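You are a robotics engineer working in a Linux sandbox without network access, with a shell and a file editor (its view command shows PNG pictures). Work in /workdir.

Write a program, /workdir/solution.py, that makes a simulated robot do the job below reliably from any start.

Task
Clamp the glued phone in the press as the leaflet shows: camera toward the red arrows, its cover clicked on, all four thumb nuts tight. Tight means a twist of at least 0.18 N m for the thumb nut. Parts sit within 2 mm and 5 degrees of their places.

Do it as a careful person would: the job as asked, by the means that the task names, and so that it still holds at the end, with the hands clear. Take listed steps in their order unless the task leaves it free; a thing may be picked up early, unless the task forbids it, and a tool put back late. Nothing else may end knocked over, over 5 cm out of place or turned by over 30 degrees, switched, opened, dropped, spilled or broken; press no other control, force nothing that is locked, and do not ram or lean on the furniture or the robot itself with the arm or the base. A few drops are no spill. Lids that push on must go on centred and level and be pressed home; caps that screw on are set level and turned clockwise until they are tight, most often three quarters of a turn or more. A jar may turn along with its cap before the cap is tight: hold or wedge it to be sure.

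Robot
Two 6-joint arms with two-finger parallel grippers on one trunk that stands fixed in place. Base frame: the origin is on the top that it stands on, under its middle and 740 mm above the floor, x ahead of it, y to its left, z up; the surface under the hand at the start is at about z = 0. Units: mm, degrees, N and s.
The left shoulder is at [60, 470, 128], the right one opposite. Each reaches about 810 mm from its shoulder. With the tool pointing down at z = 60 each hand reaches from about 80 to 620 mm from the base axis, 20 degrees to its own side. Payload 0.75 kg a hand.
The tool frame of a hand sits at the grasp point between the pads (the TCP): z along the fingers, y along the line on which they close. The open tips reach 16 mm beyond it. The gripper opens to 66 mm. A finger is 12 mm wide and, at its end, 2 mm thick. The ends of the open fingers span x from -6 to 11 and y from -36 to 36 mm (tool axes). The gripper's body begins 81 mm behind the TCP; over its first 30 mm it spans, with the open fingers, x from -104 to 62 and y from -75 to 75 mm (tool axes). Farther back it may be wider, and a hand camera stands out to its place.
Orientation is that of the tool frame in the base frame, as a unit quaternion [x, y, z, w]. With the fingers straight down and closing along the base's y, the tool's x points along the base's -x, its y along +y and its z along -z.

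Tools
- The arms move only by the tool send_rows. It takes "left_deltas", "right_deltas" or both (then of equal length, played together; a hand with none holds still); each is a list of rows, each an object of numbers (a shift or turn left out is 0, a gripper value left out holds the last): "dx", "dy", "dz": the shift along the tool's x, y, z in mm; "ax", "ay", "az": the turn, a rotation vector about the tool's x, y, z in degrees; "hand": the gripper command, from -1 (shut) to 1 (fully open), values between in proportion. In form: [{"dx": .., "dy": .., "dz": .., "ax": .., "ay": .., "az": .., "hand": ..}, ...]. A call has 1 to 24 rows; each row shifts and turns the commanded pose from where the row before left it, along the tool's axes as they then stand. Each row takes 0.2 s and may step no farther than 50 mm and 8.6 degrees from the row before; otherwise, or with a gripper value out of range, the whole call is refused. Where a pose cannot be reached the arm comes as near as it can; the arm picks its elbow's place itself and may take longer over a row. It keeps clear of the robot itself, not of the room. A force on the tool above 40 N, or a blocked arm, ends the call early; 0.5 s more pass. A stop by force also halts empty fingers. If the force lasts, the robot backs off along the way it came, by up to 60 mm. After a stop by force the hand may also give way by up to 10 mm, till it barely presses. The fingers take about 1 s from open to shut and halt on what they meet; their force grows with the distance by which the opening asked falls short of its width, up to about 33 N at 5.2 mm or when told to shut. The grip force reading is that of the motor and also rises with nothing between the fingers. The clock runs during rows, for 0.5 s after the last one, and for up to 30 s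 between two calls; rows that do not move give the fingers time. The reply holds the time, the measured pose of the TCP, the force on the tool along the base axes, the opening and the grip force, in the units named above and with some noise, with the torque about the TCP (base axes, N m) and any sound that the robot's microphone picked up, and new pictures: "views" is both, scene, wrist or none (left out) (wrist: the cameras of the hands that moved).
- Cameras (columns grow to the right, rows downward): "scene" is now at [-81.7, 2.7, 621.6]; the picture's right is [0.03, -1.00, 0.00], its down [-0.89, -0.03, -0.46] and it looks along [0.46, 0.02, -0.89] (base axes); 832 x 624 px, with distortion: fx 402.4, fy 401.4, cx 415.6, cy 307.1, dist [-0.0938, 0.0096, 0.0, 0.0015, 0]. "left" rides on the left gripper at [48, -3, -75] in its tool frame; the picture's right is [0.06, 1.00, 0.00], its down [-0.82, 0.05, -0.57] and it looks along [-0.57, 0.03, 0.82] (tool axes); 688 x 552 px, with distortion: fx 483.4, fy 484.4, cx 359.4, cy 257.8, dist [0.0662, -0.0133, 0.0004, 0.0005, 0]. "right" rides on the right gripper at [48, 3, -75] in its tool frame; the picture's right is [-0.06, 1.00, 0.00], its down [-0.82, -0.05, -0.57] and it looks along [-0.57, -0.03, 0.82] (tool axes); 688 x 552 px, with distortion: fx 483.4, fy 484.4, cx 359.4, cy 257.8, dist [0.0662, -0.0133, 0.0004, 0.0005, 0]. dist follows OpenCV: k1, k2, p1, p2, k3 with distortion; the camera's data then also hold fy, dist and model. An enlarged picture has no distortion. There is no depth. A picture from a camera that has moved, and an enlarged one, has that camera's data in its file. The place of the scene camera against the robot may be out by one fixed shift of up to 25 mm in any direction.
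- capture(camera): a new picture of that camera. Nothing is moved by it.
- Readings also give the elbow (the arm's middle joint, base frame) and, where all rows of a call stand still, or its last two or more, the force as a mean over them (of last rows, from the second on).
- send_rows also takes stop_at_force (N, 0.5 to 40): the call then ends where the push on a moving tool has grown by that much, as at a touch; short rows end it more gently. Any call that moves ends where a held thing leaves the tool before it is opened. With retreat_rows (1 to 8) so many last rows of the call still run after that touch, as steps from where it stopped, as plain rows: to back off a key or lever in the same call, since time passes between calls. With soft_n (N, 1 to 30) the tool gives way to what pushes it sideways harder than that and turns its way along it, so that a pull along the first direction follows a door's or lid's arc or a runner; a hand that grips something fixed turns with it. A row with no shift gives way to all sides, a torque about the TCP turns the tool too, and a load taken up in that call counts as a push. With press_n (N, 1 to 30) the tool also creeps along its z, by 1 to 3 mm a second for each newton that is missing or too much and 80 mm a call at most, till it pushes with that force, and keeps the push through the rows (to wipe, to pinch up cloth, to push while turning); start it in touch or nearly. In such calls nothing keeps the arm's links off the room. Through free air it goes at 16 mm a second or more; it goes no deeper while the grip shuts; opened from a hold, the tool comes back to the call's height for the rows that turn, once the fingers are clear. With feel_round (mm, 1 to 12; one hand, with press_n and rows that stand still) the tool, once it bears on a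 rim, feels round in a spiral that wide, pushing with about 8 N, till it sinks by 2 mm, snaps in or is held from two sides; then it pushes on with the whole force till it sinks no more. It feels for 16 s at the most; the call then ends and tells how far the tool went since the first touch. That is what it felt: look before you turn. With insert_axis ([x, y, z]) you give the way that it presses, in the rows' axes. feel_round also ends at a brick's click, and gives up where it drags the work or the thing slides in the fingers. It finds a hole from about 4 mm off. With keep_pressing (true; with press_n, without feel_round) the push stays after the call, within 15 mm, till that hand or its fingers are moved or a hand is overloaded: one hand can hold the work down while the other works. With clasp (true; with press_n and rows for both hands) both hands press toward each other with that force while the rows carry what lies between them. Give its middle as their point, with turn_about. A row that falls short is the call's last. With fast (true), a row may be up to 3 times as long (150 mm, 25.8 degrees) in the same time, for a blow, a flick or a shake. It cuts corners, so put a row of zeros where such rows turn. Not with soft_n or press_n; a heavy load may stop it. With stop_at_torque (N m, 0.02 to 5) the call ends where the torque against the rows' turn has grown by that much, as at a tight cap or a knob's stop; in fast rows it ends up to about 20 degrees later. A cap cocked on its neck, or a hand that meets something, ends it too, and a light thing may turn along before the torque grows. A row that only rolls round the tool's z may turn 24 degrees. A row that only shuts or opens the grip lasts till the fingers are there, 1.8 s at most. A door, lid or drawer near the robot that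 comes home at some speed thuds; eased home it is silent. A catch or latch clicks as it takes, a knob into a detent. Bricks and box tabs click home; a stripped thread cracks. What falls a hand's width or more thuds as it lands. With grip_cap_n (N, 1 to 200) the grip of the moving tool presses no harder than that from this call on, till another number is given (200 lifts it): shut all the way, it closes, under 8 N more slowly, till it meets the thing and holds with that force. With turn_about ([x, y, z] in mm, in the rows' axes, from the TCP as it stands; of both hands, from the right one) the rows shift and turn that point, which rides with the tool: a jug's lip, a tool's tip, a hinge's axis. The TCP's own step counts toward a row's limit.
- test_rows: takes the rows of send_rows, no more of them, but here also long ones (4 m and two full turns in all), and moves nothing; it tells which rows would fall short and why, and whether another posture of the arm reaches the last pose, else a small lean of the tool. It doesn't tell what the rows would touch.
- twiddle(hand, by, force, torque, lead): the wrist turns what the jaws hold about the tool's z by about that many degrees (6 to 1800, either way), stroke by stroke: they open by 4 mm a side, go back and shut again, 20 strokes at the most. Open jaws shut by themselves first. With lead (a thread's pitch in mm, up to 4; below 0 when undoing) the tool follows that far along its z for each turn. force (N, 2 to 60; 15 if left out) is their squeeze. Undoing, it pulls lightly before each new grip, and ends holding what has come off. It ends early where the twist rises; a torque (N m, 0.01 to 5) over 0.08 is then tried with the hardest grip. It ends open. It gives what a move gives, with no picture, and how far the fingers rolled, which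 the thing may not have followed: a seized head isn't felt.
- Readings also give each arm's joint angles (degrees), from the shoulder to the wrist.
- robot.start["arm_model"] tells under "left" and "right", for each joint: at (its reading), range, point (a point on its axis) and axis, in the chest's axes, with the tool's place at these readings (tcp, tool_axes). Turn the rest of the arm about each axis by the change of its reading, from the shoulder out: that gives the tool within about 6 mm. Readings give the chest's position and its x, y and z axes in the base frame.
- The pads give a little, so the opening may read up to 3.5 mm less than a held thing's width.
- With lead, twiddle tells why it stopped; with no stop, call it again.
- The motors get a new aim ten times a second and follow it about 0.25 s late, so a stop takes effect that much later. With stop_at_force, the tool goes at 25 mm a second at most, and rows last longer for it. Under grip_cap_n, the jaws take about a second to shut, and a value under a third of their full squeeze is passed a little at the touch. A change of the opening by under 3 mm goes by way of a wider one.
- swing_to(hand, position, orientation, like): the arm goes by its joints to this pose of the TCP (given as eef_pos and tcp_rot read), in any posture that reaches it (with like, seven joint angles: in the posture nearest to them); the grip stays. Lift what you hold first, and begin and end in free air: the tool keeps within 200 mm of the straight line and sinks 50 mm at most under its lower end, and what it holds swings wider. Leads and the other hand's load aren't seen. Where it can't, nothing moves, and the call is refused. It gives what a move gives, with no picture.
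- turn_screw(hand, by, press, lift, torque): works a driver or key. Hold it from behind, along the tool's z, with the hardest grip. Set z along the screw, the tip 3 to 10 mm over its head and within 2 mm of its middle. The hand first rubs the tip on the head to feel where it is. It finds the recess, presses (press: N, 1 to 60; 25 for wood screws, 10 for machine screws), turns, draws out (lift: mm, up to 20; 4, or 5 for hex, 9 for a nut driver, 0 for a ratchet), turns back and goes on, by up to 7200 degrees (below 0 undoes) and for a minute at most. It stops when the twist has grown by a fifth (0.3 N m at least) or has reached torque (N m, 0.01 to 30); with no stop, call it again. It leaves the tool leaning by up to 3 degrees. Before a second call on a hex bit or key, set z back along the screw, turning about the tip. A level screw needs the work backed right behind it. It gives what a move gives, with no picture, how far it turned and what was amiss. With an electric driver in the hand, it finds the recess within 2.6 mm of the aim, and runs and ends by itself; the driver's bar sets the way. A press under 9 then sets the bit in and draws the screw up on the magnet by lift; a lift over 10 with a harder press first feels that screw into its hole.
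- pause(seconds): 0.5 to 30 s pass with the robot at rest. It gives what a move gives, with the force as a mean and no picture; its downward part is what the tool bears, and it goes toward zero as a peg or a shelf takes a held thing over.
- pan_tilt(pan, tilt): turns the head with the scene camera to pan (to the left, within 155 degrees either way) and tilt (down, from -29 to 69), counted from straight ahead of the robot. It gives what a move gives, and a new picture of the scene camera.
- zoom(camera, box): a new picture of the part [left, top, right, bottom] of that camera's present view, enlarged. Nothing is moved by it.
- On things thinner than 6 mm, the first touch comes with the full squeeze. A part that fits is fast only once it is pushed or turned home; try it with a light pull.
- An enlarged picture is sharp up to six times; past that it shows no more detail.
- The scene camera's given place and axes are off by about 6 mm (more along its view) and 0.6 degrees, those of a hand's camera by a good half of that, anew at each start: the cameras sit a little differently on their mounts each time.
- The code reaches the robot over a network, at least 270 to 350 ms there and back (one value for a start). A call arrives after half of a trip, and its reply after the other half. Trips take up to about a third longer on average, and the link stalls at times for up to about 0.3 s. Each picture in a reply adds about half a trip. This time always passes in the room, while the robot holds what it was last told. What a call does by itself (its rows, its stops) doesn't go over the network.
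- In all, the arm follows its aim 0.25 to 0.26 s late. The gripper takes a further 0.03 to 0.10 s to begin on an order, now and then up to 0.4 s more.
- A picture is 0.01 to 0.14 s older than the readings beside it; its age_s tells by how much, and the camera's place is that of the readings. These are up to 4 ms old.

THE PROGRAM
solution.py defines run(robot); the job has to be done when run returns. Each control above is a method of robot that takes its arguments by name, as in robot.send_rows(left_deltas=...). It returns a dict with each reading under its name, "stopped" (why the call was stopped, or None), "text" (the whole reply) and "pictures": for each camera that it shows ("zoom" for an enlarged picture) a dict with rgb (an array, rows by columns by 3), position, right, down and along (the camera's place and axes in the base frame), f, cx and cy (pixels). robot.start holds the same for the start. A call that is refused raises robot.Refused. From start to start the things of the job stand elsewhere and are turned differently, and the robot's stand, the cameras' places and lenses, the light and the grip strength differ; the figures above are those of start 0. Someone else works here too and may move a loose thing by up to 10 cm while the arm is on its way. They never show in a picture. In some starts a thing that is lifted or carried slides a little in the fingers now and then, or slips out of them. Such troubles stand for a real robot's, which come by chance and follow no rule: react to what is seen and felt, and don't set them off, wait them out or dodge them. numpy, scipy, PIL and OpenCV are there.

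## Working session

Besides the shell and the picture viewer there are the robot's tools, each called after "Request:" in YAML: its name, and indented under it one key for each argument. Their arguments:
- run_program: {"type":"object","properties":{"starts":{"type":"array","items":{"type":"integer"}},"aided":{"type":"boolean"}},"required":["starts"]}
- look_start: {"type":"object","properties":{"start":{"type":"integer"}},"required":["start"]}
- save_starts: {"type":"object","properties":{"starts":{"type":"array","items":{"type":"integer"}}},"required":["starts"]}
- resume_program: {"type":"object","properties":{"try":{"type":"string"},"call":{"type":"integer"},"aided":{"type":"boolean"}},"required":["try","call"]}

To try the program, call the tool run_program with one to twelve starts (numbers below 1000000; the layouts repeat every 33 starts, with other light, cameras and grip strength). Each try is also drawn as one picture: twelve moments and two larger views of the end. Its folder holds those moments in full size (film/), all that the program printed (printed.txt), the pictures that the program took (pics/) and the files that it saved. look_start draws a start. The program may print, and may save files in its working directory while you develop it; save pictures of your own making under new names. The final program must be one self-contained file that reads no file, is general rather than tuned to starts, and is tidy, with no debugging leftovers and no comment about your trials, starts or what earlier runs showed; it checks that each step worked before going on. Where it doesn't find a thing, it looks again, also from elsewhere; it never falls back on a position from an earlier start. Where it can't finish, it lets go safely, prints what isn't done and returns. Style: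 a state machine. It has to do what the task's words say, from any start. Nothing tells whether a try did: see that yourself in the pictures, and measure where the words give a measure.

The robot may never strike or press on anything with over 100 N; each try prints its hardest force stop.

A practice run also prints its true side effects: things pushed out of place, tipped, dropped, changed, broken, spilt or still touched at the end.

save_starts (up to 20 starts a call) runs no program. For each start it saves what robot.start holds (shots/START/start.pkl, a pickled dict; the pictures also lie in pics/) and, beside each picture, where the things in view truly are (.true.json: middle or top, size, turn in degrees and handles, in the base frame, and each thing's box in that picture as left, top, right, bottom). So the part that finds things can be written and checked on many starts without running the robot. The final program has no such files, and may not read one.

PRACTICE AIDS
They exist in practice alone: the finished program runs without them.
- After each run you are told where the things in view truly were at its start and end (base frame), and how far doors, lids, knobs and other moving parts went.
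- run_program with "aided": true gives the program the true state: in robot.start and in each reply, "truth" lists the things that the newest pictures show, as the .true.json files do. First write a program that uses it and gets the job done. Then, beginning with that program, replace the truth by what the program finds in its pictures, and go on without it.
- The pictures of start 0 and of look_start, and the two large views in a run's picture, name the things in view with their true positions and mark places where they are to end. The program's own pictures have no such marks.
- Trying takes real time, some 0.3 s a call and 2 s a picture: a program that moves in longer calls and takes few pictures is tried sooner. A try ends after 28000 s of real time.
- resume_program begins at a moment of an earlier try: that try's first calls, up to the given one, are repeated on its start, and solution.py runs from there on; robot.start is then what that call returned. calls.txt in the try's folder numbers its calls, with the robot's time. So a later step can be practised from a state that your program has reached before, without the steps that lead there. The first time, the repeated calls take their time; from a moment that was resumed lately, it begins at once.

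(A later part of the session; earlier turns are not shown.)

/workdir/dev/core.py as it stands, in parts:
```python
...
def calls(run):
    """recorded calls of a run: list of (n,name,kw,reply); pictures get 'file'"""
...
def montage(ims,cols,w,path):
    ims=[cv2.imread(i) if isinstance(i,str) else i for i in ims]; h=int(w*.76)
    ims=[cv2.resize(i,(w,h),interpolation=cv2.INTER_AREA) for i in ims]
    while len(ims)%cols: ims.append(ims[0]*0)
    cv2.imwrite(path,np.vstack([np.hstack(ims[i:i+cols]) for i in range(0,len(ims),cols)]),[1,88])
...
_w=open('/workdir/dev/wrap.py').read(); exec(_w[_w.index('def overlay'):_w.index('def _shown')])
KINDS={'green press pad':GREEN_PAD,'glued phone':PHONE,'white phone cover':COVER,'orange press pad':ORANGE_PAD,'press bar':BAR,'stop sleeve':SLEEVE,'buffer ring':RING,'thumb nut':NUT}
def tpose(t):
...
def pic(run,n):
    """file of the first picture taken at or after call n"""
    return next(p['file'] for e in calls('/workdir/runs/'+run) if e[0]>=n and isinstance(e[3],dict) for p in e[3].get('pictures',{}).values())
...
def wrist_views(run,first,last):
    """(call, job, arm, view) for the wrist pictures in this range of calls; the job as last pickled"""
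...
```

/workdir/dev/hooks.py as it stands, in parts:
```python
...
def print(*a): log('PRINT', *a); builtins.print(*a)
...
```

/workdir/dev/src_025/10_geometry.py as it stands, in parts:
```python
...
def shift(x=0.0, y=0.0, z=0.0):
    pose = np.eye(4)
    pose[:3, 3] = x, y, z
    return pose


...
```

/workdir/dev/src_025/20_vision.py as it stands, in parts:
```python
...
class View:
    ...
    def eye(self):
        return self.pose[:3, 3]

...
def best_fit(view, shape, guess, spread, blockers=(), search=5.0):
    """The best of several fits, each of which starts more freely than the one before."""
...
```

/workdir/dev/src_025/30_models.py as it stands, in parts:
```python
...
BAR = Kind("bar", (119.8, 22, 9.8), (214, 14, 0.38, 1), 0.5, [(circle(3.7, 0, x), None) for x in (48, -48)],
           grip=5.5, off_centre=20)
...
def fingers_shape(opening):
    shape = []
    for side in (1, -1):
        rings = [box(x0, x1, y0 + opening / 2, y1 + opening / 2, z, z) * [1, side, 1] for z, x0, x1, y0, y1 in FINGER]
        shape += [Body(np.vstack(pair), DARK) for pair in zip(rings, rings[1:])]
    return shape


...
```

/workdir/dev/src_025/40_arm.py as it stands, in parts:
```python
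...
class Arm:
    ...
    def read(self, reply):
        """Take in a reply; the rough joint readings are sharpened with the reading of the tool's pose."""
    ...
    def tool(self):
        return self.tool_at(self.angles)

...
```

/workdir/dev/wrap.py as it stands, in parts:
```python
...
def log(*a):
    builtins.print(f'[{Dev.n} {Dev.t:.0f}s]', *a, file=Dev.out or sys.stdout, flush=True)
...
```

```bash
cd /workdir && ls runs/025_start14/dbg | awk -F_ '$1>=604 && $1<=706' | tr '\n' ' '; python3 - <<'EOF'
exec(open('/workdir/dev/core.py').read())
d='runs/025_start14/dbg/'
fs=[sorted(glob.glob(d+p))[-1] for p in ('060[0-9]*locate*','0660*locate*','0662*','0675*locate*','0677*','0703*locate*')]
print(fs); montage(fs,3,640,'tmp/a.jpg')
EOF
grep strayed runs/025_start14/log.txt | sed -n '17,27p' | sed -E 's/ +/ /g' | cut -c1-150
```

```text
0608_1462_look_at_press.jpg 0608_1463_locate.jpg 0609_1464_look_at_press.jpg 0609_1465_locate.jpg 0611_1466_sight_press.jpg 0611_1467_locate.jpg 0660_1468_look_at_press.jpg 0660_1469_locate.jpg 0662_1470_take_hold.jpg 0675_1471_look_at_press.jpg 0675_1472_locate.jpg 0677_1473_take_hold.jpg 0689_1474_look_at_press.jpg 0689_1475_locate.jpg 0691_1476_take_hold.jpg 0703_1477_look_at_press.jpg 0703_1478_locate.jpg 0705_1479_take_hold.jpg ['runs/025_start14/dbg/0609_1465_locate.jpg', 'runs/025_start14/dbg/0660_1469_locate.jpg', 'runs/025_start14/dbg/0662_1470_take_hold.jpg', 'runs/025_start14/dbg/0675_1472_locate.jpg', 'runs/025_start14/dbg/0677_1473_take_hold.jpg', 'runs/025_start14/dbg/0703_1478_locate.jpg']
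[483 884s] strayed False [0.30 0.50 0.41] TRUE [310.0, 25.0, 35.0] yaw -90.0 tilt 0 TRUE [311.0, 24.0, 26.0] yaw -90.0 tilt 0
[539 1042s] strayed False [0.29 0.51 0.41] TRUE [310.0, 25.0, 35.0] yaw -90.0 tilt 0 TRUE [311.0, 24.0, 26.0] yaw -90.0 tilt 0
[588 1181s] strayed False [0.30 0.51 0.42] TRUE [310.0, 25.0, 35.0] yaw -90.0 tilt 0 TRUE [311.0, 24.0, 26.0] yaw -90.0 tilt 0
[609 1214s] strayed False [0.40 0.50 0.33] TRUE [310.0, 25.0, 35.0] yaw -90.0 tilt 0 TRUE [311.0, 24.0, 26.0] yaw -90.0 tilt 0
[660 1377s] strayed True [2.86 0.52 0.51] TRUE [311.0, 26.0, 35.0] yaw -90.0 tilt 0 TRUE [311.0, 25.0, 26.0] yaw -90.0 tilt 0
[675 1403s] strayed True [-1.67 -0.46 -0.11] TRUE [309.0, 25.0, 35.0] yaw -91.0 tilt 0 TRUE [310.0, 25.0, 26.0] yaw -90.0 tilt 0
[689 1427s] strayed True [-0.89 -1.30 0.37] TRUE [310.0, 24.0, 35.0] yaw -91.0 tilt 0 TRUE [311.0, 25.0, 26.0] yaw -90.0 tilt 0
[703 1453s] strayed True [-2.10 -2.13 0.04] TRUE [308.0, 23.0, 35.0] yaw -91.0 tilt 0 TRUE [311.0, 26.0, 26.0] yaw -91.0 tilt 0
```

View /workdir/tmp/a.jpg

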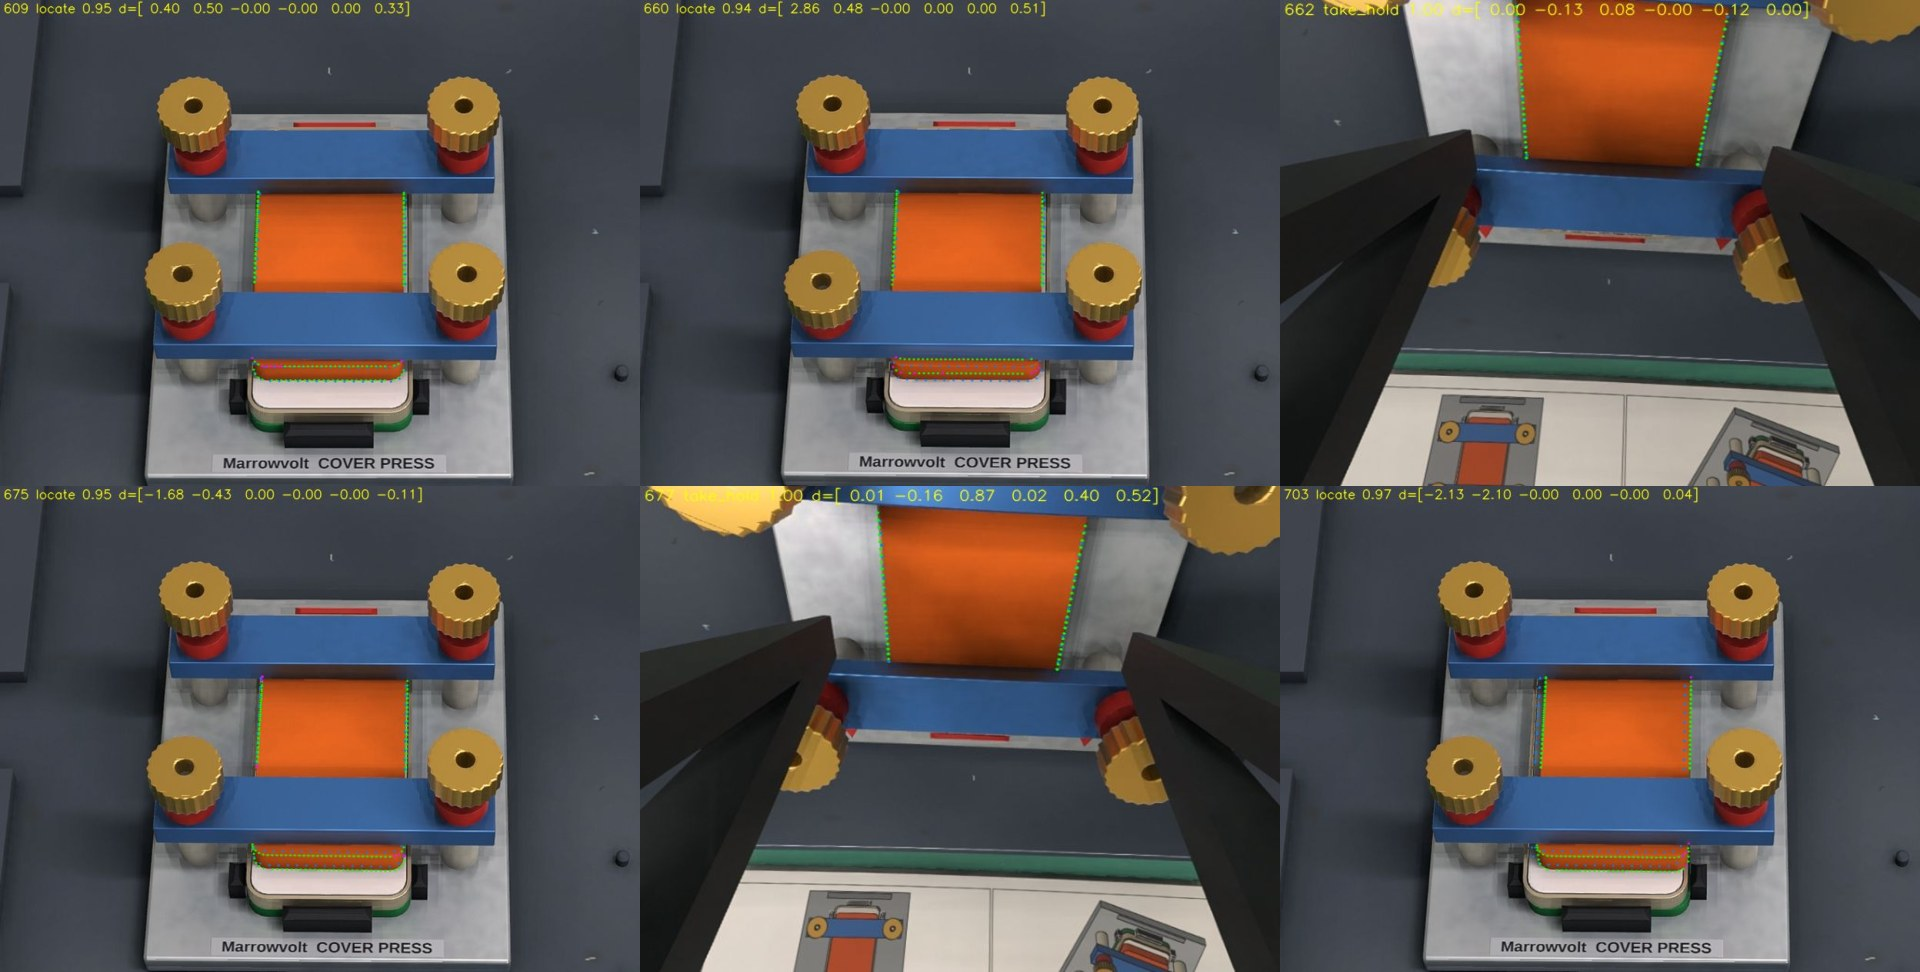

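```bash
cd /workdir && f(){ grep -E "==|Setback|INVERT|COVER FLAT|set_opening 0|take_hold" runs/$1/log.txt | grep -v "== survey\|== check" | awk -v a=$2 -v b=$3 '{n=substr($1,2)+0} n>=a && n<=b' | sed -E 's/ +/ /g' | cut -c1-140; echo; }; f 025_start8 85 135; f 025_start13 85 135; n=$(grep -m1 INVERT runs/025_start14/log.txt | cut -d' ' -f1 | tr -d '['); f 025_start14 $n 609;  n=$(grep -m1 INVERT runs/025_start16/log.txt | cut -d' ' -f1 | tr -d '['); f 025_start16 $n 588; grep -c "== search" runs/025_*/log.txt | tr '\n' ' '
```

```text
[91 170s] COVER FLAT
[91 170s] == fetch cover left from [268.28 270.98 15.14] t0 to [140.00 130.00 4.50] lean 0 cost 0.6 relay
[94 184s] fit take_hold 1.00 [-0.00 0.41 0.16 -0.02 0.05 -0.05]
[97 190s] set_opening 0 -> 54.3
[98 192s] == set_down cover left from [268.28 270.98 15.14] t0 to [140.00 130.00 4.50] lean 0 cost 0.6 relay
[110 214s] == fetch cover left from [141.30 129.60 0.84] t0 to [316.52 26.65 30.50] lean 0 cost 2.3 seat
[113 224s] fit take_hold 1.00 [-0.62 -0.22 0.91 -0.18 0.13 -0.07]
[118 233s] set_opening 0 -> 54.3
[119 235s] == insert cover left from [141.30 129.60 0.84] t0 to [316.52 26.65 30.50] lean 0 cost 2.3 seat
[126 248s] == lay_on cover left from [141.30 129.60 0.84] t0 to [316.52 26.65 30.50] lean 0 cost 2.3 seat
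[133 262s] == click 

[91 162s] COVER FLAT
[91 162s] == fetch cover left from [264.80 321.36 15.10] t0 to [120.00 170.00 4.50] lean 0 cost 1.0 relay
[93 168s] fit take_hold 1.00 [ 0.43 0.52 0.47 -0.01 -0.19 0.01]
[96 174s] set_opening 0 -> 54.1
[97 176s] == set_down cover left from [264.80 321.36 15.10] t0 to [120.00 170.00 4.50] lean 0 cost 1.0 relay
[108 196s] == fetch cover left from [120.48 169.45 1.22] t0 to [312.58 77.02 30.50] lean 0 cost 2.1 seat
[111 207s] fit take_hold 1.00 [ 0.30 0.22 -0.02 -0.05 0.03 0.01]
[116 215s] set_opening 0 -> 54.4
[117 217s] == insert cover left from [120.48 169.45 1.22] t0 to [312.58 77.02 30.50] lean 0 cost 2.1 seat
[126 231s] == lay_on cover left from [120.48 169.45 1.22] t0 to [312.58 77.02 30.50] lean 0 cost 2.1 seat
[134 245s] == click 

[484 884s] INVERT
[492 884s] == search 
[537 1018s] PRINT Setback in search: no nut that can be taken is to be seen.
[537 1018s] == recover 
[548 1042s] == search 
[586 1172s] PRINT Setback in search: no nut that can be taken is to be seen.
[586 1172s] == recover 
[589 1181s] == search 
[591 1185s] INVERT OFF
[592 1185s] == fetch nut right from [ 436.33 -261.99 13.87] t0 to [271.30 -23.42 66.00] lean 0 cost 0.0 seat
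[594 1189s] fit take_hold 0.97 [-0.61 -0.89 0.32 -0.03 -0.15 -0.16]
[597 1195s] set_opening 0 -> 24.6
[598 1197s] == insert nut right from [ 436.33 -261.99 13.87] t0 to [271.30 -23.42 66.00] lean 0 cost 0.0 seat
[609 1214s] == tighten 

[453 837s] INVERT
[461 837s] == search 
[502 984s] PRINT Setback in search: no nut that can be taken is to be seen.
[502 984s] == recover 
[513 995s] == search 
[554 1136s] PRINT Setback in search: no nut that can be taken is to be seen.
[554 1136s] == recover 
[557 1148s] == search 
[561 1164s] INVERT OFF
[562 1164s] == fetch nut right from [ 81.12 -224.43 7.00] t0 to [283.40 -22.21 66.00] lean 12 cost 1.7 seat
[566 1180s] fit take_hold 0.99 [-0.95 0.84 0.54 0.04 -0.11 0.47]
[574 1193s] set_opening 0 -> 24.8
[575 1195s] == insert nut right from [ 81.12 -224.43 7.00] t0 to [283.40 -22.21 66.00] lean 12 cost 1.7 seat
[588 1220s] == tighten 

runs/025_start13/log.txt:0 runs/025_start14/log.txt:3 runs/025_start16/log.txt:3 runs/025_start17/log.txt:0 runs/025_start18/log.txt:0 runs/025_start20/log.txt:1 runs/025_start22/log.txt:0 runs/025_start25/log.txt:1 runs/025_start29/log.txt:0 runs/025_start3/log.txt:0 runs/025_start30/log.txt:0 runs/025_start8/log.txt:0 
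```

```bash
cd /workdir && g(){ grep -B$3 -m1 "$2" runs/$1/log.txt | sed -E 's/ +/ /g' | cut -c1-175; echo; }; g 025_start29 "did not close on the ring" 9; g 025_start13 "sleeve does not lie" 2; g 025_start16 "sleeve does not lie" 2; grep -B90 -m1 "bar does not go" runs/025_start13/log.txt | grep -v "fit look_in\|fit sight_press" | sed -E 's/ +/ /g' | cut -c1-165 | head -42
```

```text
[324 630s] fit locate 0.99 [ 0.10 0.05 -0.00 -0.00 -0.00 -0.17]
[324 630s] strayed False [ 0.10 0.05 -0.17] TRUE [310.0, 25.0, 35.0] yaw -90.0 tilt 0 TRUE [310.0, 25.0, 26.0] yaw -90.0 tilt 0
[326 630s] == fetch ring left from [159.85 0.34 3.95] t0 to [276.28 72.30 54.95] lean 0 cost 0.0 seat
[328 637s] fit take_hold 0.95 [-0.16 -0.98 0.22 -0.12 0.16 -0.84]
[330 641s] edge [ 0.34 -1.98 2.84 -0.14] tilt [-0.63 0.45] {'down': np.False_}
[331 642s] edge [ 0.46 -1.09 3.74 -0.16] tilt [-0.42 0.41] {'down': np.False_}
[331 642s] settle [ 0.46 -1.09 1.74 -0.16]
[332 644s] edge [ 0.32 -0.06 1.00 -0.09] tilt [-0.10 0.46] {'learn': False}
[333 645s] set_opening 0 -> 0.2
[333 645s] PRINT Setback in fetch: the fingers did not close on the ring.

[179 327s] == fetch sleeve left from [279.95 -59.07 18.40] t0 to [277.55 124.91 28.40] lean 12 cost 3.3 seat
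[181 335s] fit take_hold 0.05 [-0.90 -0.92 -0.39 0.01 0.01 0.34]
[181 335s] PRINT Setback in fetch: the sleeve does not lie as it was seen.

[154 275s] == fetch sleeve left from [420.25 9.59 18.40] t0 to [283.33 73.99 28.40] lean 12 cost 3.5 seat
[156 283s] fit take_hold 0.00 [0.00 0.00 0.00 0.00 0.00 0.00]
[156 283s] PRINT Setback in fetch: the sleeve does not lie as it was seen.

[274 511s] look_in_hand True [-1.26 -0.05 -2.90 0.24 1.06 0.22] w 21.3 est [347.33 76.36 88.16] TRUE [345.0, 76.0, 90.0] yaw 90.0 tilt 1
[274 511s] sight_seat off [ 0.08 -0.16 -0.26 0.07 -0.04 0.03] part in seat [-0.42 -0.57 42.51 0.14 -0.25 -0.14]
[275 514s] edge [ 0.03 0.46 2.64 -0.19] tilt [0.12 0.18] {'down': np.True_}
[275 514s] settle [ 0.03 0.46 1.14 -0.19]
[276 516s] edge [-0.75 -1.53 -5.45 0.10] tilt [-0.69 0.40] {'wiggle': 0, 'learn': False}
[277 517s] edge [-0.79 -1.53 -5.46 0.12] tilt [-0.72 0.36] {'wiggle': 0, 'learn': False}
[278 522s] edge [-1.15 -2.68 -5.19 0.18] tilt [-1.27 0.48] {'wiggle': 1.2, 'learn': False}
[279 526s] edge [-1.47 -2.63 -4.96 0.04] tilt [-1.30 0.57] {'wiggle': 2.2, 'learn': False}
[279 526s] lower False at [36.51 2.36 53.60]
[280 526s] look_in_hand True [-1.23 -0.05 -3.13 0.26 0.57 0.24] w 21.3 est [349.17 79.38 69.82] TRUE [347.0, 79.0, 72.0] yaw 90.0 tilt 1
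[280 526s] sight_seat off [ 0.17 -0.17 -0.21 0.11 -0.05 0.06] part in seat [ 1.34 2.47 24.14 0.77 -0.54 -0.09]
[280 526s] sits False
[282 530s] look_in_hand True [-1.31 -0.05 -3.21 0.21 0.71 0.22] w 21.3 est [350.24 75.55 85.83] TRUE [348.0, 76.0, 88.0] yaw 90.0 tilt 1
[282 530s] sight_seat off [ 0.30 -0.25 -0.23 0.08 -0.06 0.04] part in seat [ 2.28 -1.29 40.16 0.07 -0.20 -0.13]
[283 532s] settle [ 0.04 -0.52 -1.12 -0.04]
[284 534s] edge [-1.29 -3.13 -5.18 0.33] tilt [-0.94 0.17] {'wiggle': 0, 'learn': False}
[285 536s] edge [-1.24 -3.01 -5.22 0.10] tilt [-0.94 0.17] {'wiggle': 0, 'learn': False}
[286 540s] edge [-1.39 -2.62 -5.18 0.10] tilt [-0.88 0.15] {'wiggle': 1.2, 'learn': False}
[287 545s] edge [-0.80 -2.07 -5.27 0.08] tilt [-0.77 -0.07] {'wiggle': 2.2, 'learn': False}
[287 545s] lower False at [36.11 3.05 53.94]
[288 545s] look_in_hand True [-1.18 -0.06 -3.26 0.23 0.76 0.26] w 21.3 est [348.75 80.24 70.04] TRUE [346.0, 80.0, 72.0] yaw 90.0 tilt 0
[288 545s] sight_seat off [ 0.02 -0.23 -0.09 0.09 -0.05 0.05] part in seat [ 1.07 3.38 24.23 0.80 0.09 -0.12]
[288 545s] sits False
[290 548s] look_in_hand True [-1.20 -0.06 -3.34 0.23 0.89 0.26] w 21.3 est [347.72 78.96 87.99] TRUE [345.0, 79.0, 91.0] yaw 90.0 tilt 1
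[290 548s] sight_seat off [ 0.47 -0.13 -0.46 0.07 -0.06 0.06] part in seat [-0.40 2.00 42.55 0.12 -0.34 0.01]
[292 552s] edge [ 0.31 1.20 -0.40 0.01] tilt [ 0.26 -0.32] {'down': np.False_}
[293 553s] edge [ 0.41 0.04 -1.41 0.04] tilt [-0.08 -0.27] {'down': np.False_}
[293 553s] settle [ 0.41 0.04 -2.91 0.04]
[294 555s] edge [-0.31 -2.19 -5.88 -0.00] tilt [-0.62 -0.14] {'wiggle': 0, 'learn': False}
[295 556s] edge [-0.47 -2.33 -5.89 -0.11] tilt [-0.59 0.01] {'wiggle': 0, 'learn': False}
[296 561s] edge [-0.88 -3.31 -5.64 0.04] tilt [-0.86 0.09] {'wiggle': 1.2, 'learn': False}
[297 565s] edge [-0.49 -3.24 -5.42 -0.10] tilt [-0.80 0.05] {'wiggle': 2.2, 'learn': False}
[297 565s] lower False at [35.96 1.74 53.86]
[298 565s] look_in_hand True [-1.07 -0.05 -3.31 0.21 0.83 0.23] w 21.3 est [348.62 78.96 69.89] TRUE [346.0, 79.0, 72.0] yaw 90.0 tilt 0
[298 565s] sight_seat off [ 0.03 -0.13 -0.17 0.08 -0.05 0.06] part in seat [ 0.93 2.01 24.17 0.73 -0.10 0.11]
[298 565s] sits False
[300 568s] look_in_hand True [-1.15 -0.06 -3.39 0.16 0.98 0.21] w 21.3 est [350.24 76.36 88.71] TRUE [348.0, 76.0, 91.0] yaw 90.0 tilt 1
[300 568s] sight_seat off [ 0.38 0.00 -0.23 0.08 -0.06 0.03] part in seat [ 2.20 -0.73 43.04 0.13 -0.42 -0.27]
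[301 571s] edge [-0.44 -0.78 -1.26 0.04] tilt [-0.32 0.35] {'down': np.True_}
[302 572s] edge [-0.10 1.99 1.71 -0.05] tilt [0.51 0.30] {'down': np.False_}
[303 574s] edge [-0.54 1.21 2.27 0.01] tilt [0.30 0.34] {'down': np.False_}
[304 575s] edge [0.69 0.57 2.05 0.07] tilt [ 0.02 -0.10] {'down': np.False_}
```

```bash
cd /workdir && python3 - <<'EOF'
exec(open('/workdir/dev/core.py').read())
d='runs/025_start13/dbg/'
fs=[sorted(glob.glob(d+p))[-1] for p in ('0274*look_in_hand*','0280*look_in_hand*')]
L=open('runs/025_start13/log.txt').read().split('\n')
import re
for l in L:
    m=re.match(r'\[(\d+) ',l)
    if m and 262<=int(m[1])<=274 or m and 345<=int(m[1])<=400 and ('look_in_hand True' in l or '== fetch' in l or 'lower' in l): print(re.sub(' +',' ',l)[:170])
fs+=[sorted(glob.glob('runs/025_start29/dbg/0328*'))[-1], pic('025_start29',334)]
montage(fs,2,800,'tmp/a.jpg')
for n,name,kw,r in calls('runs/025_start29'):
    if 324<=n<=340 and isinstance(r,dict) and r.get('truth'):
        t=r['truth']; t=t['things'] if isinstance(t,dict) else t; print(n,[x['centre'] for x in t if x['name']=='buffer ring'])
EOF
```

```text
[262 488s] fit look_in_hand 0.84 [-0.26 -0.03 -1.00 0.07 0.75 0.15]
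[262 488s] look_in_hand True [-1.35 -0.03 -2.77 0.17 0.77 0.15] w 21.3 est [349.79 74.62 96.01] TRUE [347.0, 75.0, 98.0] yaw 90.0 tilt 1
[262 488s] fit sight_press 0.96 [ 0.30 -0.43 0.00 0.07 -0.05 0.04]
[262 488s] sight_seat off [ 0.27 -0.44 0.03 0.07 -0.05 0.04] part in seat [ 1.86 -2.02 50.08 1.28 -0.52 -0.30]
[263 491s] edge [-0.83 0.99 1.38 0.24] tilt [-1.53 0.29] {'down': np.True_}
[264 492s] edge [-0.72 1.32 4.29 0.23] tilt [-1.27 0.17] {'down': np.False_}
[265 494s] edge [ 1.03 0.39 4.00 -0.24] tilt [-1.64 -0.21] {'down': np.False_}
[266 495s] edge [-0.41 0.23 5.42 -0.13] tilt [-1.50 0.13] {'down': np.False_}
[267 496s] settle [ 0.60 -0.12 1.82 -0.34]
[268 498s] edge [-0.59 -2.26 -5.28 0.03] tilt [-0.15 0.04] {'wiggle': 0, 'learn': False}
[269 500s] edge [-0.64 -2.33 -5.29 0.02] tilt [-0.19 0.01] {'wiggle': 0, 'learn': False}
[270 504s] edge [-0.43 -1.97 -5.22 0.06] tilt [-0.30 -0.16] {'wiggle': 1.2, 'learn': False}
[271 508s] edge [-1.14 -3.27 -4.96 0.11] tilt [-0.61 0.15] {'wiggle': 2.2, 'learn': False}
[271 508s] lower False at [36.40 2.78 53.89]
[272 508s] fit look_in_hand 0.82 [ 0.08 -0.02 -0.05 0.04 0.16 0.07]
[272 508s] look_in_hand True [-1.27 -0.05 -2.82 0.21 0.93 0.22] w 21.3 est [349.03 79.93 69.97] TRUE [347.0, 80.0, 72.0] yaw 90.0 tilt 0
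[272 508s] fit sight_press 0.84 [ 0.07 -0.09 -0.13 0.09 -0.05 0.06]
[272 508s] sight_seat off [ 0.04 -0.11 -0.10 0.09 -0.05 0.06] part in seat [ 1.33 2.94 24.18 0.76 -0.09 -0.17]
[272 508s] sits False
[274 511s] fit look_in_hand 0.86 [ 0.00 -0.01 -0.08 0.04 0.13 0.00]
[274 511s] look_in_hand True [-1.26 -0.05 -2.90 0.24 1.06 0.22] w 21.3 est [347.33 76.36 88.16] TRUE [345.0, 76.0, 90.0] yaw 90.0 tilt 1
[274 511s] fit sight_press 0.92 [ 0.11 -0.14 -0.28 0.07 -0.04 0.03]
[274 511s] sight_seat off [ 0.08 -0.16 -0.26 0.07 -0.04 0.03] part in seat [-0.42 -0.57 42.51 0.14 -0.25 -0.14]
[347 658s] lower True at [35.54 -0.73 48.38]
[349 661s] lower True at [35.09 -0.35 30.14]
[350 661s] look_in_hand True [ 0.38 -0.11 -0.73 -0.06 -0.20 0.25] w 21.0 est [347.88 77.46 47.51] TRUE [345.0, 75.0, 48.0] yaw 90.0 tilt 3
[357 671s] == fetch bar right from [406.06 -78.81 10.90] t0 to [277.76 77.21 45.90] lean 12 cost 2.3 seat
[366 693s] look_in_hand True [-0.35 -0.10 -1.13 -0.15 0.65 0.25] w 21.0 est [279.92 76.42 82.06] TRUE [277.0, 74.0, 82.0] yaw 90.0 tilt 1
[368 697s] lower True at [-34.50 0.44 49.72]
[369 699s] lower True at [-34.63 0.36 31.40]
[370 699s] look_in_hand True [-0.34 -0.09 -1.15 -0.17 0.70 0.25] w 21.0 est [278.12 77.56 47.43] TRUE [276.0, 75.0, 48.0] yaw 90.0 tilt 2
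[377 708s] == fetch ring left from [444.84 67.18 9.95] t0 to [277.64 125.21 54.95] lean 12 cost 1.4 seat
[386 728s] look_in_hand True [-1.48 0.06 -1.60 -1.61 1.11 1.22] w 17.8 est [278.94 126.00 88.07] TRUE [276.0, 124.0, 88.0] yaw -143.0 tilt 2
[388 730s] look_in_hand True [-1.48 0.06 -1.60 -1.81 1.10 1.07] w 17.8 est [278.91 125.34 86.41] TRUE [276.0, 124.0, 86.0] yaw -143.0 tilt 0
[390 734s] lower True at [-33.90 47.86 48.43]
[391 736s] lower True at [-33.89 47.88 39.24]
[398 743s] == fetch ring left from [148.45 -58.03 3.95] t0 to [347.66 125.38 54.95] lean 0 cost 0.8 seat
324 [[158.0, 1.0, 4.0], [314.0, -87.0, 10.0], [173.0, -107.0, 4.0], [190.0, -148.0, 10.0]]
325 [[158.0, 1.0, 4.0], [314.0, -87.0, 10.0], [173.0, -107.0, 4.0], [190.0, -148.0, 10.0]]
326 [[158.0, 1.0, 4.0], [314.0, -87.0, 10.0], [173.0, -107.0, 4.0], [190.0, -148.0, 10.0]]
327 [[158.0, 1.0, 4.0], [314.0, -87.0, 10.0], [173.0, -107.0, 4.0], [190.0, -148.0, 10.0]]
328 [[158.0, 1.0, 4.0], [314.0, -87.0, 10.0], [173.0, -107.0, 4.0], [190.0, -148.0, 10.0]]
329 [[135.0, -67.0, 4.0], [314.0, -87.0, 10.0], [173.0, -107.0, 4.0], [190.0, -148.0, 10.0]]
330 [[135.0, -67.0, 4.0], [314.0, -87.0, 10.0], [173.0, -107.0, 4.0], [190.0, -148.0, 10.0]]
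331 [[135.0, -67.0, 4.0], [314.0, -87.0, 10.0], [173.0, -107.0, 4.0], [190.0, -148.0, 10.0]]
332 [[135.0, -67.0, 4.0], [314.0, -87.0, 10.0], [173.0, -107.0, 4.0], [190.0, -148.0, 10.0]]
333 [[135.0, -67.0, 4.0], [314.0, -87.0, 10.0], [173.0, -107.0, 4.0], [190.0, -148.0, 10.0]]
334 [[135.0, -67.0, 4.0], [314.0, -87.0, 10.0], [173.0, -107.0, 4.0], [190.0, -148.0, 10.0]]
335 [[135.0, -67.0, 4.0], [314.0, -87.0, 10.0], [173.0, -107.0, 4.0], [190.0, -148.0, 10.0]]
336 [[135.0, -67.0, 4.0], [314.0, -87.0, 10.0], [173.0, -107.0, 4.0], [190.0, -148.0, 10.0]]
337 [[135.0, -67.0, 4.0], [314.0, -87.0, 10.0], [173.0, -107.0, 4.0], [190.0, -148.0, 10.0]]
338 [[135.0, -67.0, 4.0], [314.0, -87.0, 10.0], [173.0, -107.0, 4.0], [190.0, -148.0, 10.0]]
339 [[135.0, -67.0, 4.0], [314.0, -87.0, 10.0], [173.0, -107.0, 4.0], [190.0, -148.0, 10.0]]
340 [[135.0, -67.0, 4.0], [314.0, -87.0, 10.0], [173.0, -107.0, 4.0], [190.0, -148.0, 10.0]]
```

View /workdir/tmp/a.jpg

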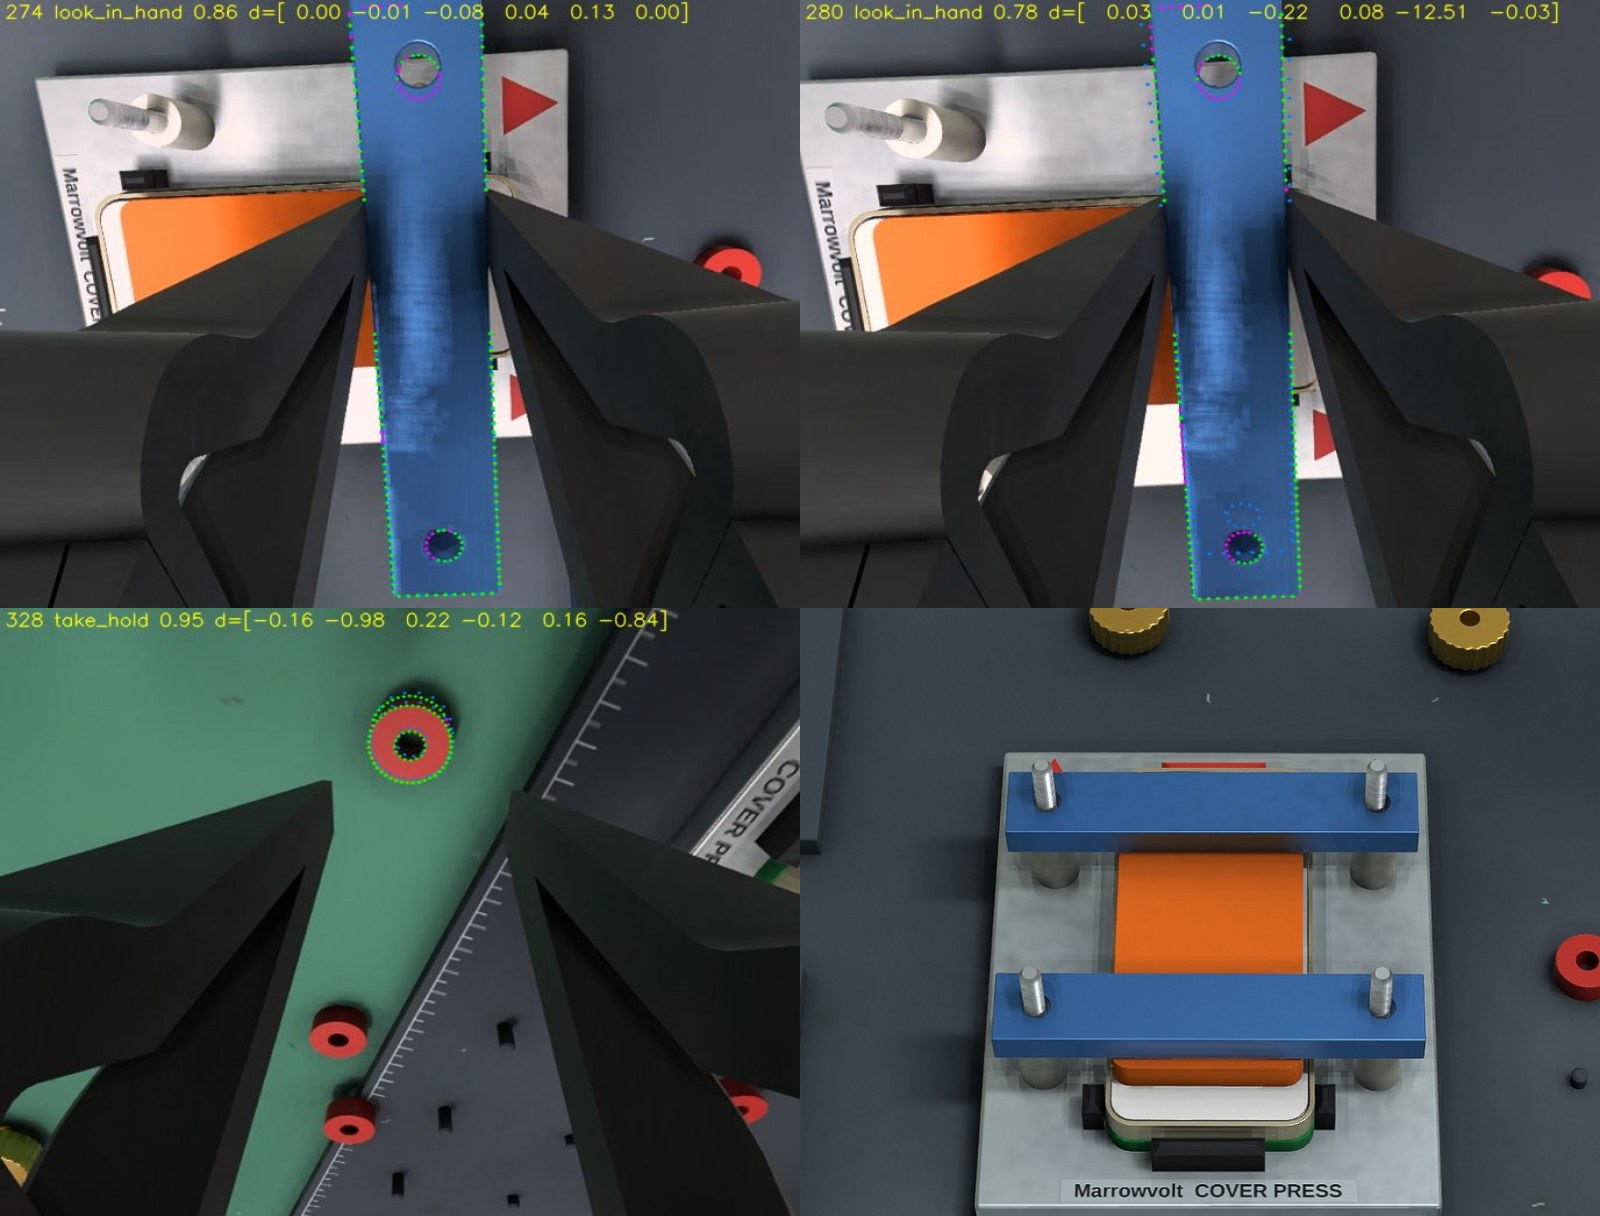

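```bash
cd /workdir && cat > tmp/t35.py <<'EOF'
exec(open('/workdir/dev/core.py').read())
import re
S=[]
for run in sorted(glob.glob('runs/025_*')):
    run=run[5:]; L=open(f'runs/{run}/log.txt').read()
    for m in re.finditer(r'\[(\d+) \d+s\] == insert (bar|phone|green pad|orange pad|cover) (?:.*\n)+?\[(\d+) \d+s\] +look_in_hand \S+ \[(.*?)\] w \S+ est \[(.*?)\] TRUE \[(.*?)\]',L):
        if m[2]!='bar': continue
        n=int(m[3])
        for k,job,arm,v in wrist_views(run,n,n):
            v.rgb=(v.rgb/arm.white).astype(np.float32); v.pose=arm.mount; true=np.array(m[6].split(','),float)
            F=[(fingers_shape(arm.opening),np.eye(4))]; out=[]
            for dz in (0,-3,3):
                h,s=best_fit(v,BAR.shape,shift(z=dz)@job.held,[3,.7,2,1,2,1.5],F); out.append(f'{s:.2f} dz{(arm.tool@h)[2,3]-true[2]:+.1f} x{h[0,3]-job.held[0,3]:+.1f}')
            print(run[9:],n,' | '.join(out),flush=True)
EOF
python3 tmp/t35.py
```

```text
13 262 0.84 dz-2.0 x-0.3 | 0.83 dz-2.0 x-0.3 | 0.83 dz-2.0 x-0.3
13 342 0.95 dz-0.9 x+0.8 | 0.75 dz-0.5 x+2.9 | 0.95 dz-0.9 x+0.8
13 366 0.97 dz+0.1 x-0.1 | 0.93 dz+0.0 x-0.4 | 0.97 dz+0.1 x-0.1
14 238 0.91 dz-0.2 x-0.2 | 0.91 dz-0.2 x-0.2 | 0.97 dz-0.1 x+0.1
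14 259 0.98 dz-0.4 x+0.1 | 0.98 dz-0.4 x+0.1 | 0.98 dz-0.4 x+0.1
16 268 0.99 dz-0.9 x+0.3 | 0.98 dz-0.9 x-0.1 | 0.99 dz-0.9 x+0.3
16 287 0.99 dz-0.1 x-0.3 | 0.99 dz-0.1 x-0.3 | 0.99 dz-0.1 x-0.2
17 251 0.92 dz-0.9 x+2.6 | 0.92 dz-0.9 x+2.6 | 0.91 dz-0.9 x+2.6
17 275 0.98 dz-0.5 x-0.2 | 0.98 dz-0.5 x-0.2 | 0.98 dz-0.5 x-0.2
18 230 1.00 dz-0.3 x+0.3 | 1.00 dz-0.3 x+0.3 | 1.00 dz-0.3 x+0.3
18 251 0.98 dz+0.0 x+0.3 | 0.98 dz+0.0 x+0.3 | 0.98 dz+0.0 x+0.3
20 305 0.92 dz-0.8 x+1.6 | 0.91 dz-0.8 x+1.7 | 0.91 dz-0.8 x+1.7
20 333 0.96 dz-0.4 x+0.4 | 0.96 dz-0.4 x+0.4 | 0.96 dz-0.4 x+0.4
22 241 0.83 dz-0.5 x-0.1 | 0.83 dz-0.5 x-0.1 | 0.84 dz-0.5 x+0.3
22 265 0.99 dz-0.7 x+0.4 | 0.93 dz-0.7 x-0.0 | 0.99 dz-0.7 x+0.4
25 238 0.98 dz-0.8 x-0.2 | 0.98 dz-0.8 x-0.2 | 0.98 dz-0.8 x-0.2
25 259 0.97 dz-0.0 x-0.0 | 0.97 dz-0.0 x-0.0 | 0.97 dz-0.0 x-0.0
29 268 0.99 dz-0.5 x-0.0 | 0.94 dz-0.6 x-0.5 | 0.99 dz-0.5 x-0.0
29 290 0.94 dz+0.4 x+0.9 | 0.96 dz+0.5 x+1.6 | 0.93 dz+0.4 x+1.0
3 254 0.92 dz-0.0 x-0.4 | 0.92 dz-0.0 x-0.4 | 0.97 dz+0.1 x+0.1
3 275 0.98 dz-0.4 x+0.4 | 0.97 dz-0.4 x+0.3 | 0.98 dz-0.4 x+0.4
30 233 0.98 dz-1.4 x-0.0 | 0.98 dz-1.4 x-0.0 | 0.97 dz-1.4 x+0.0
30 256 0.99 dz-0.5 x+0.1 | 0.99 dz-0.5 x+0.1 | 0.99 dz-0.5 x+0.1
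8 272 0.98 dz-0.5 x+0.5 | 0.98 dz-0.5 x+0.5 | 0.98 dz-0.5 x+0.5
8 295 0.98 dz-0.1 x+0.5 | 0.98 dz-0.1 x+0.5 | 0.98 dz-0.1 x+0.5
```

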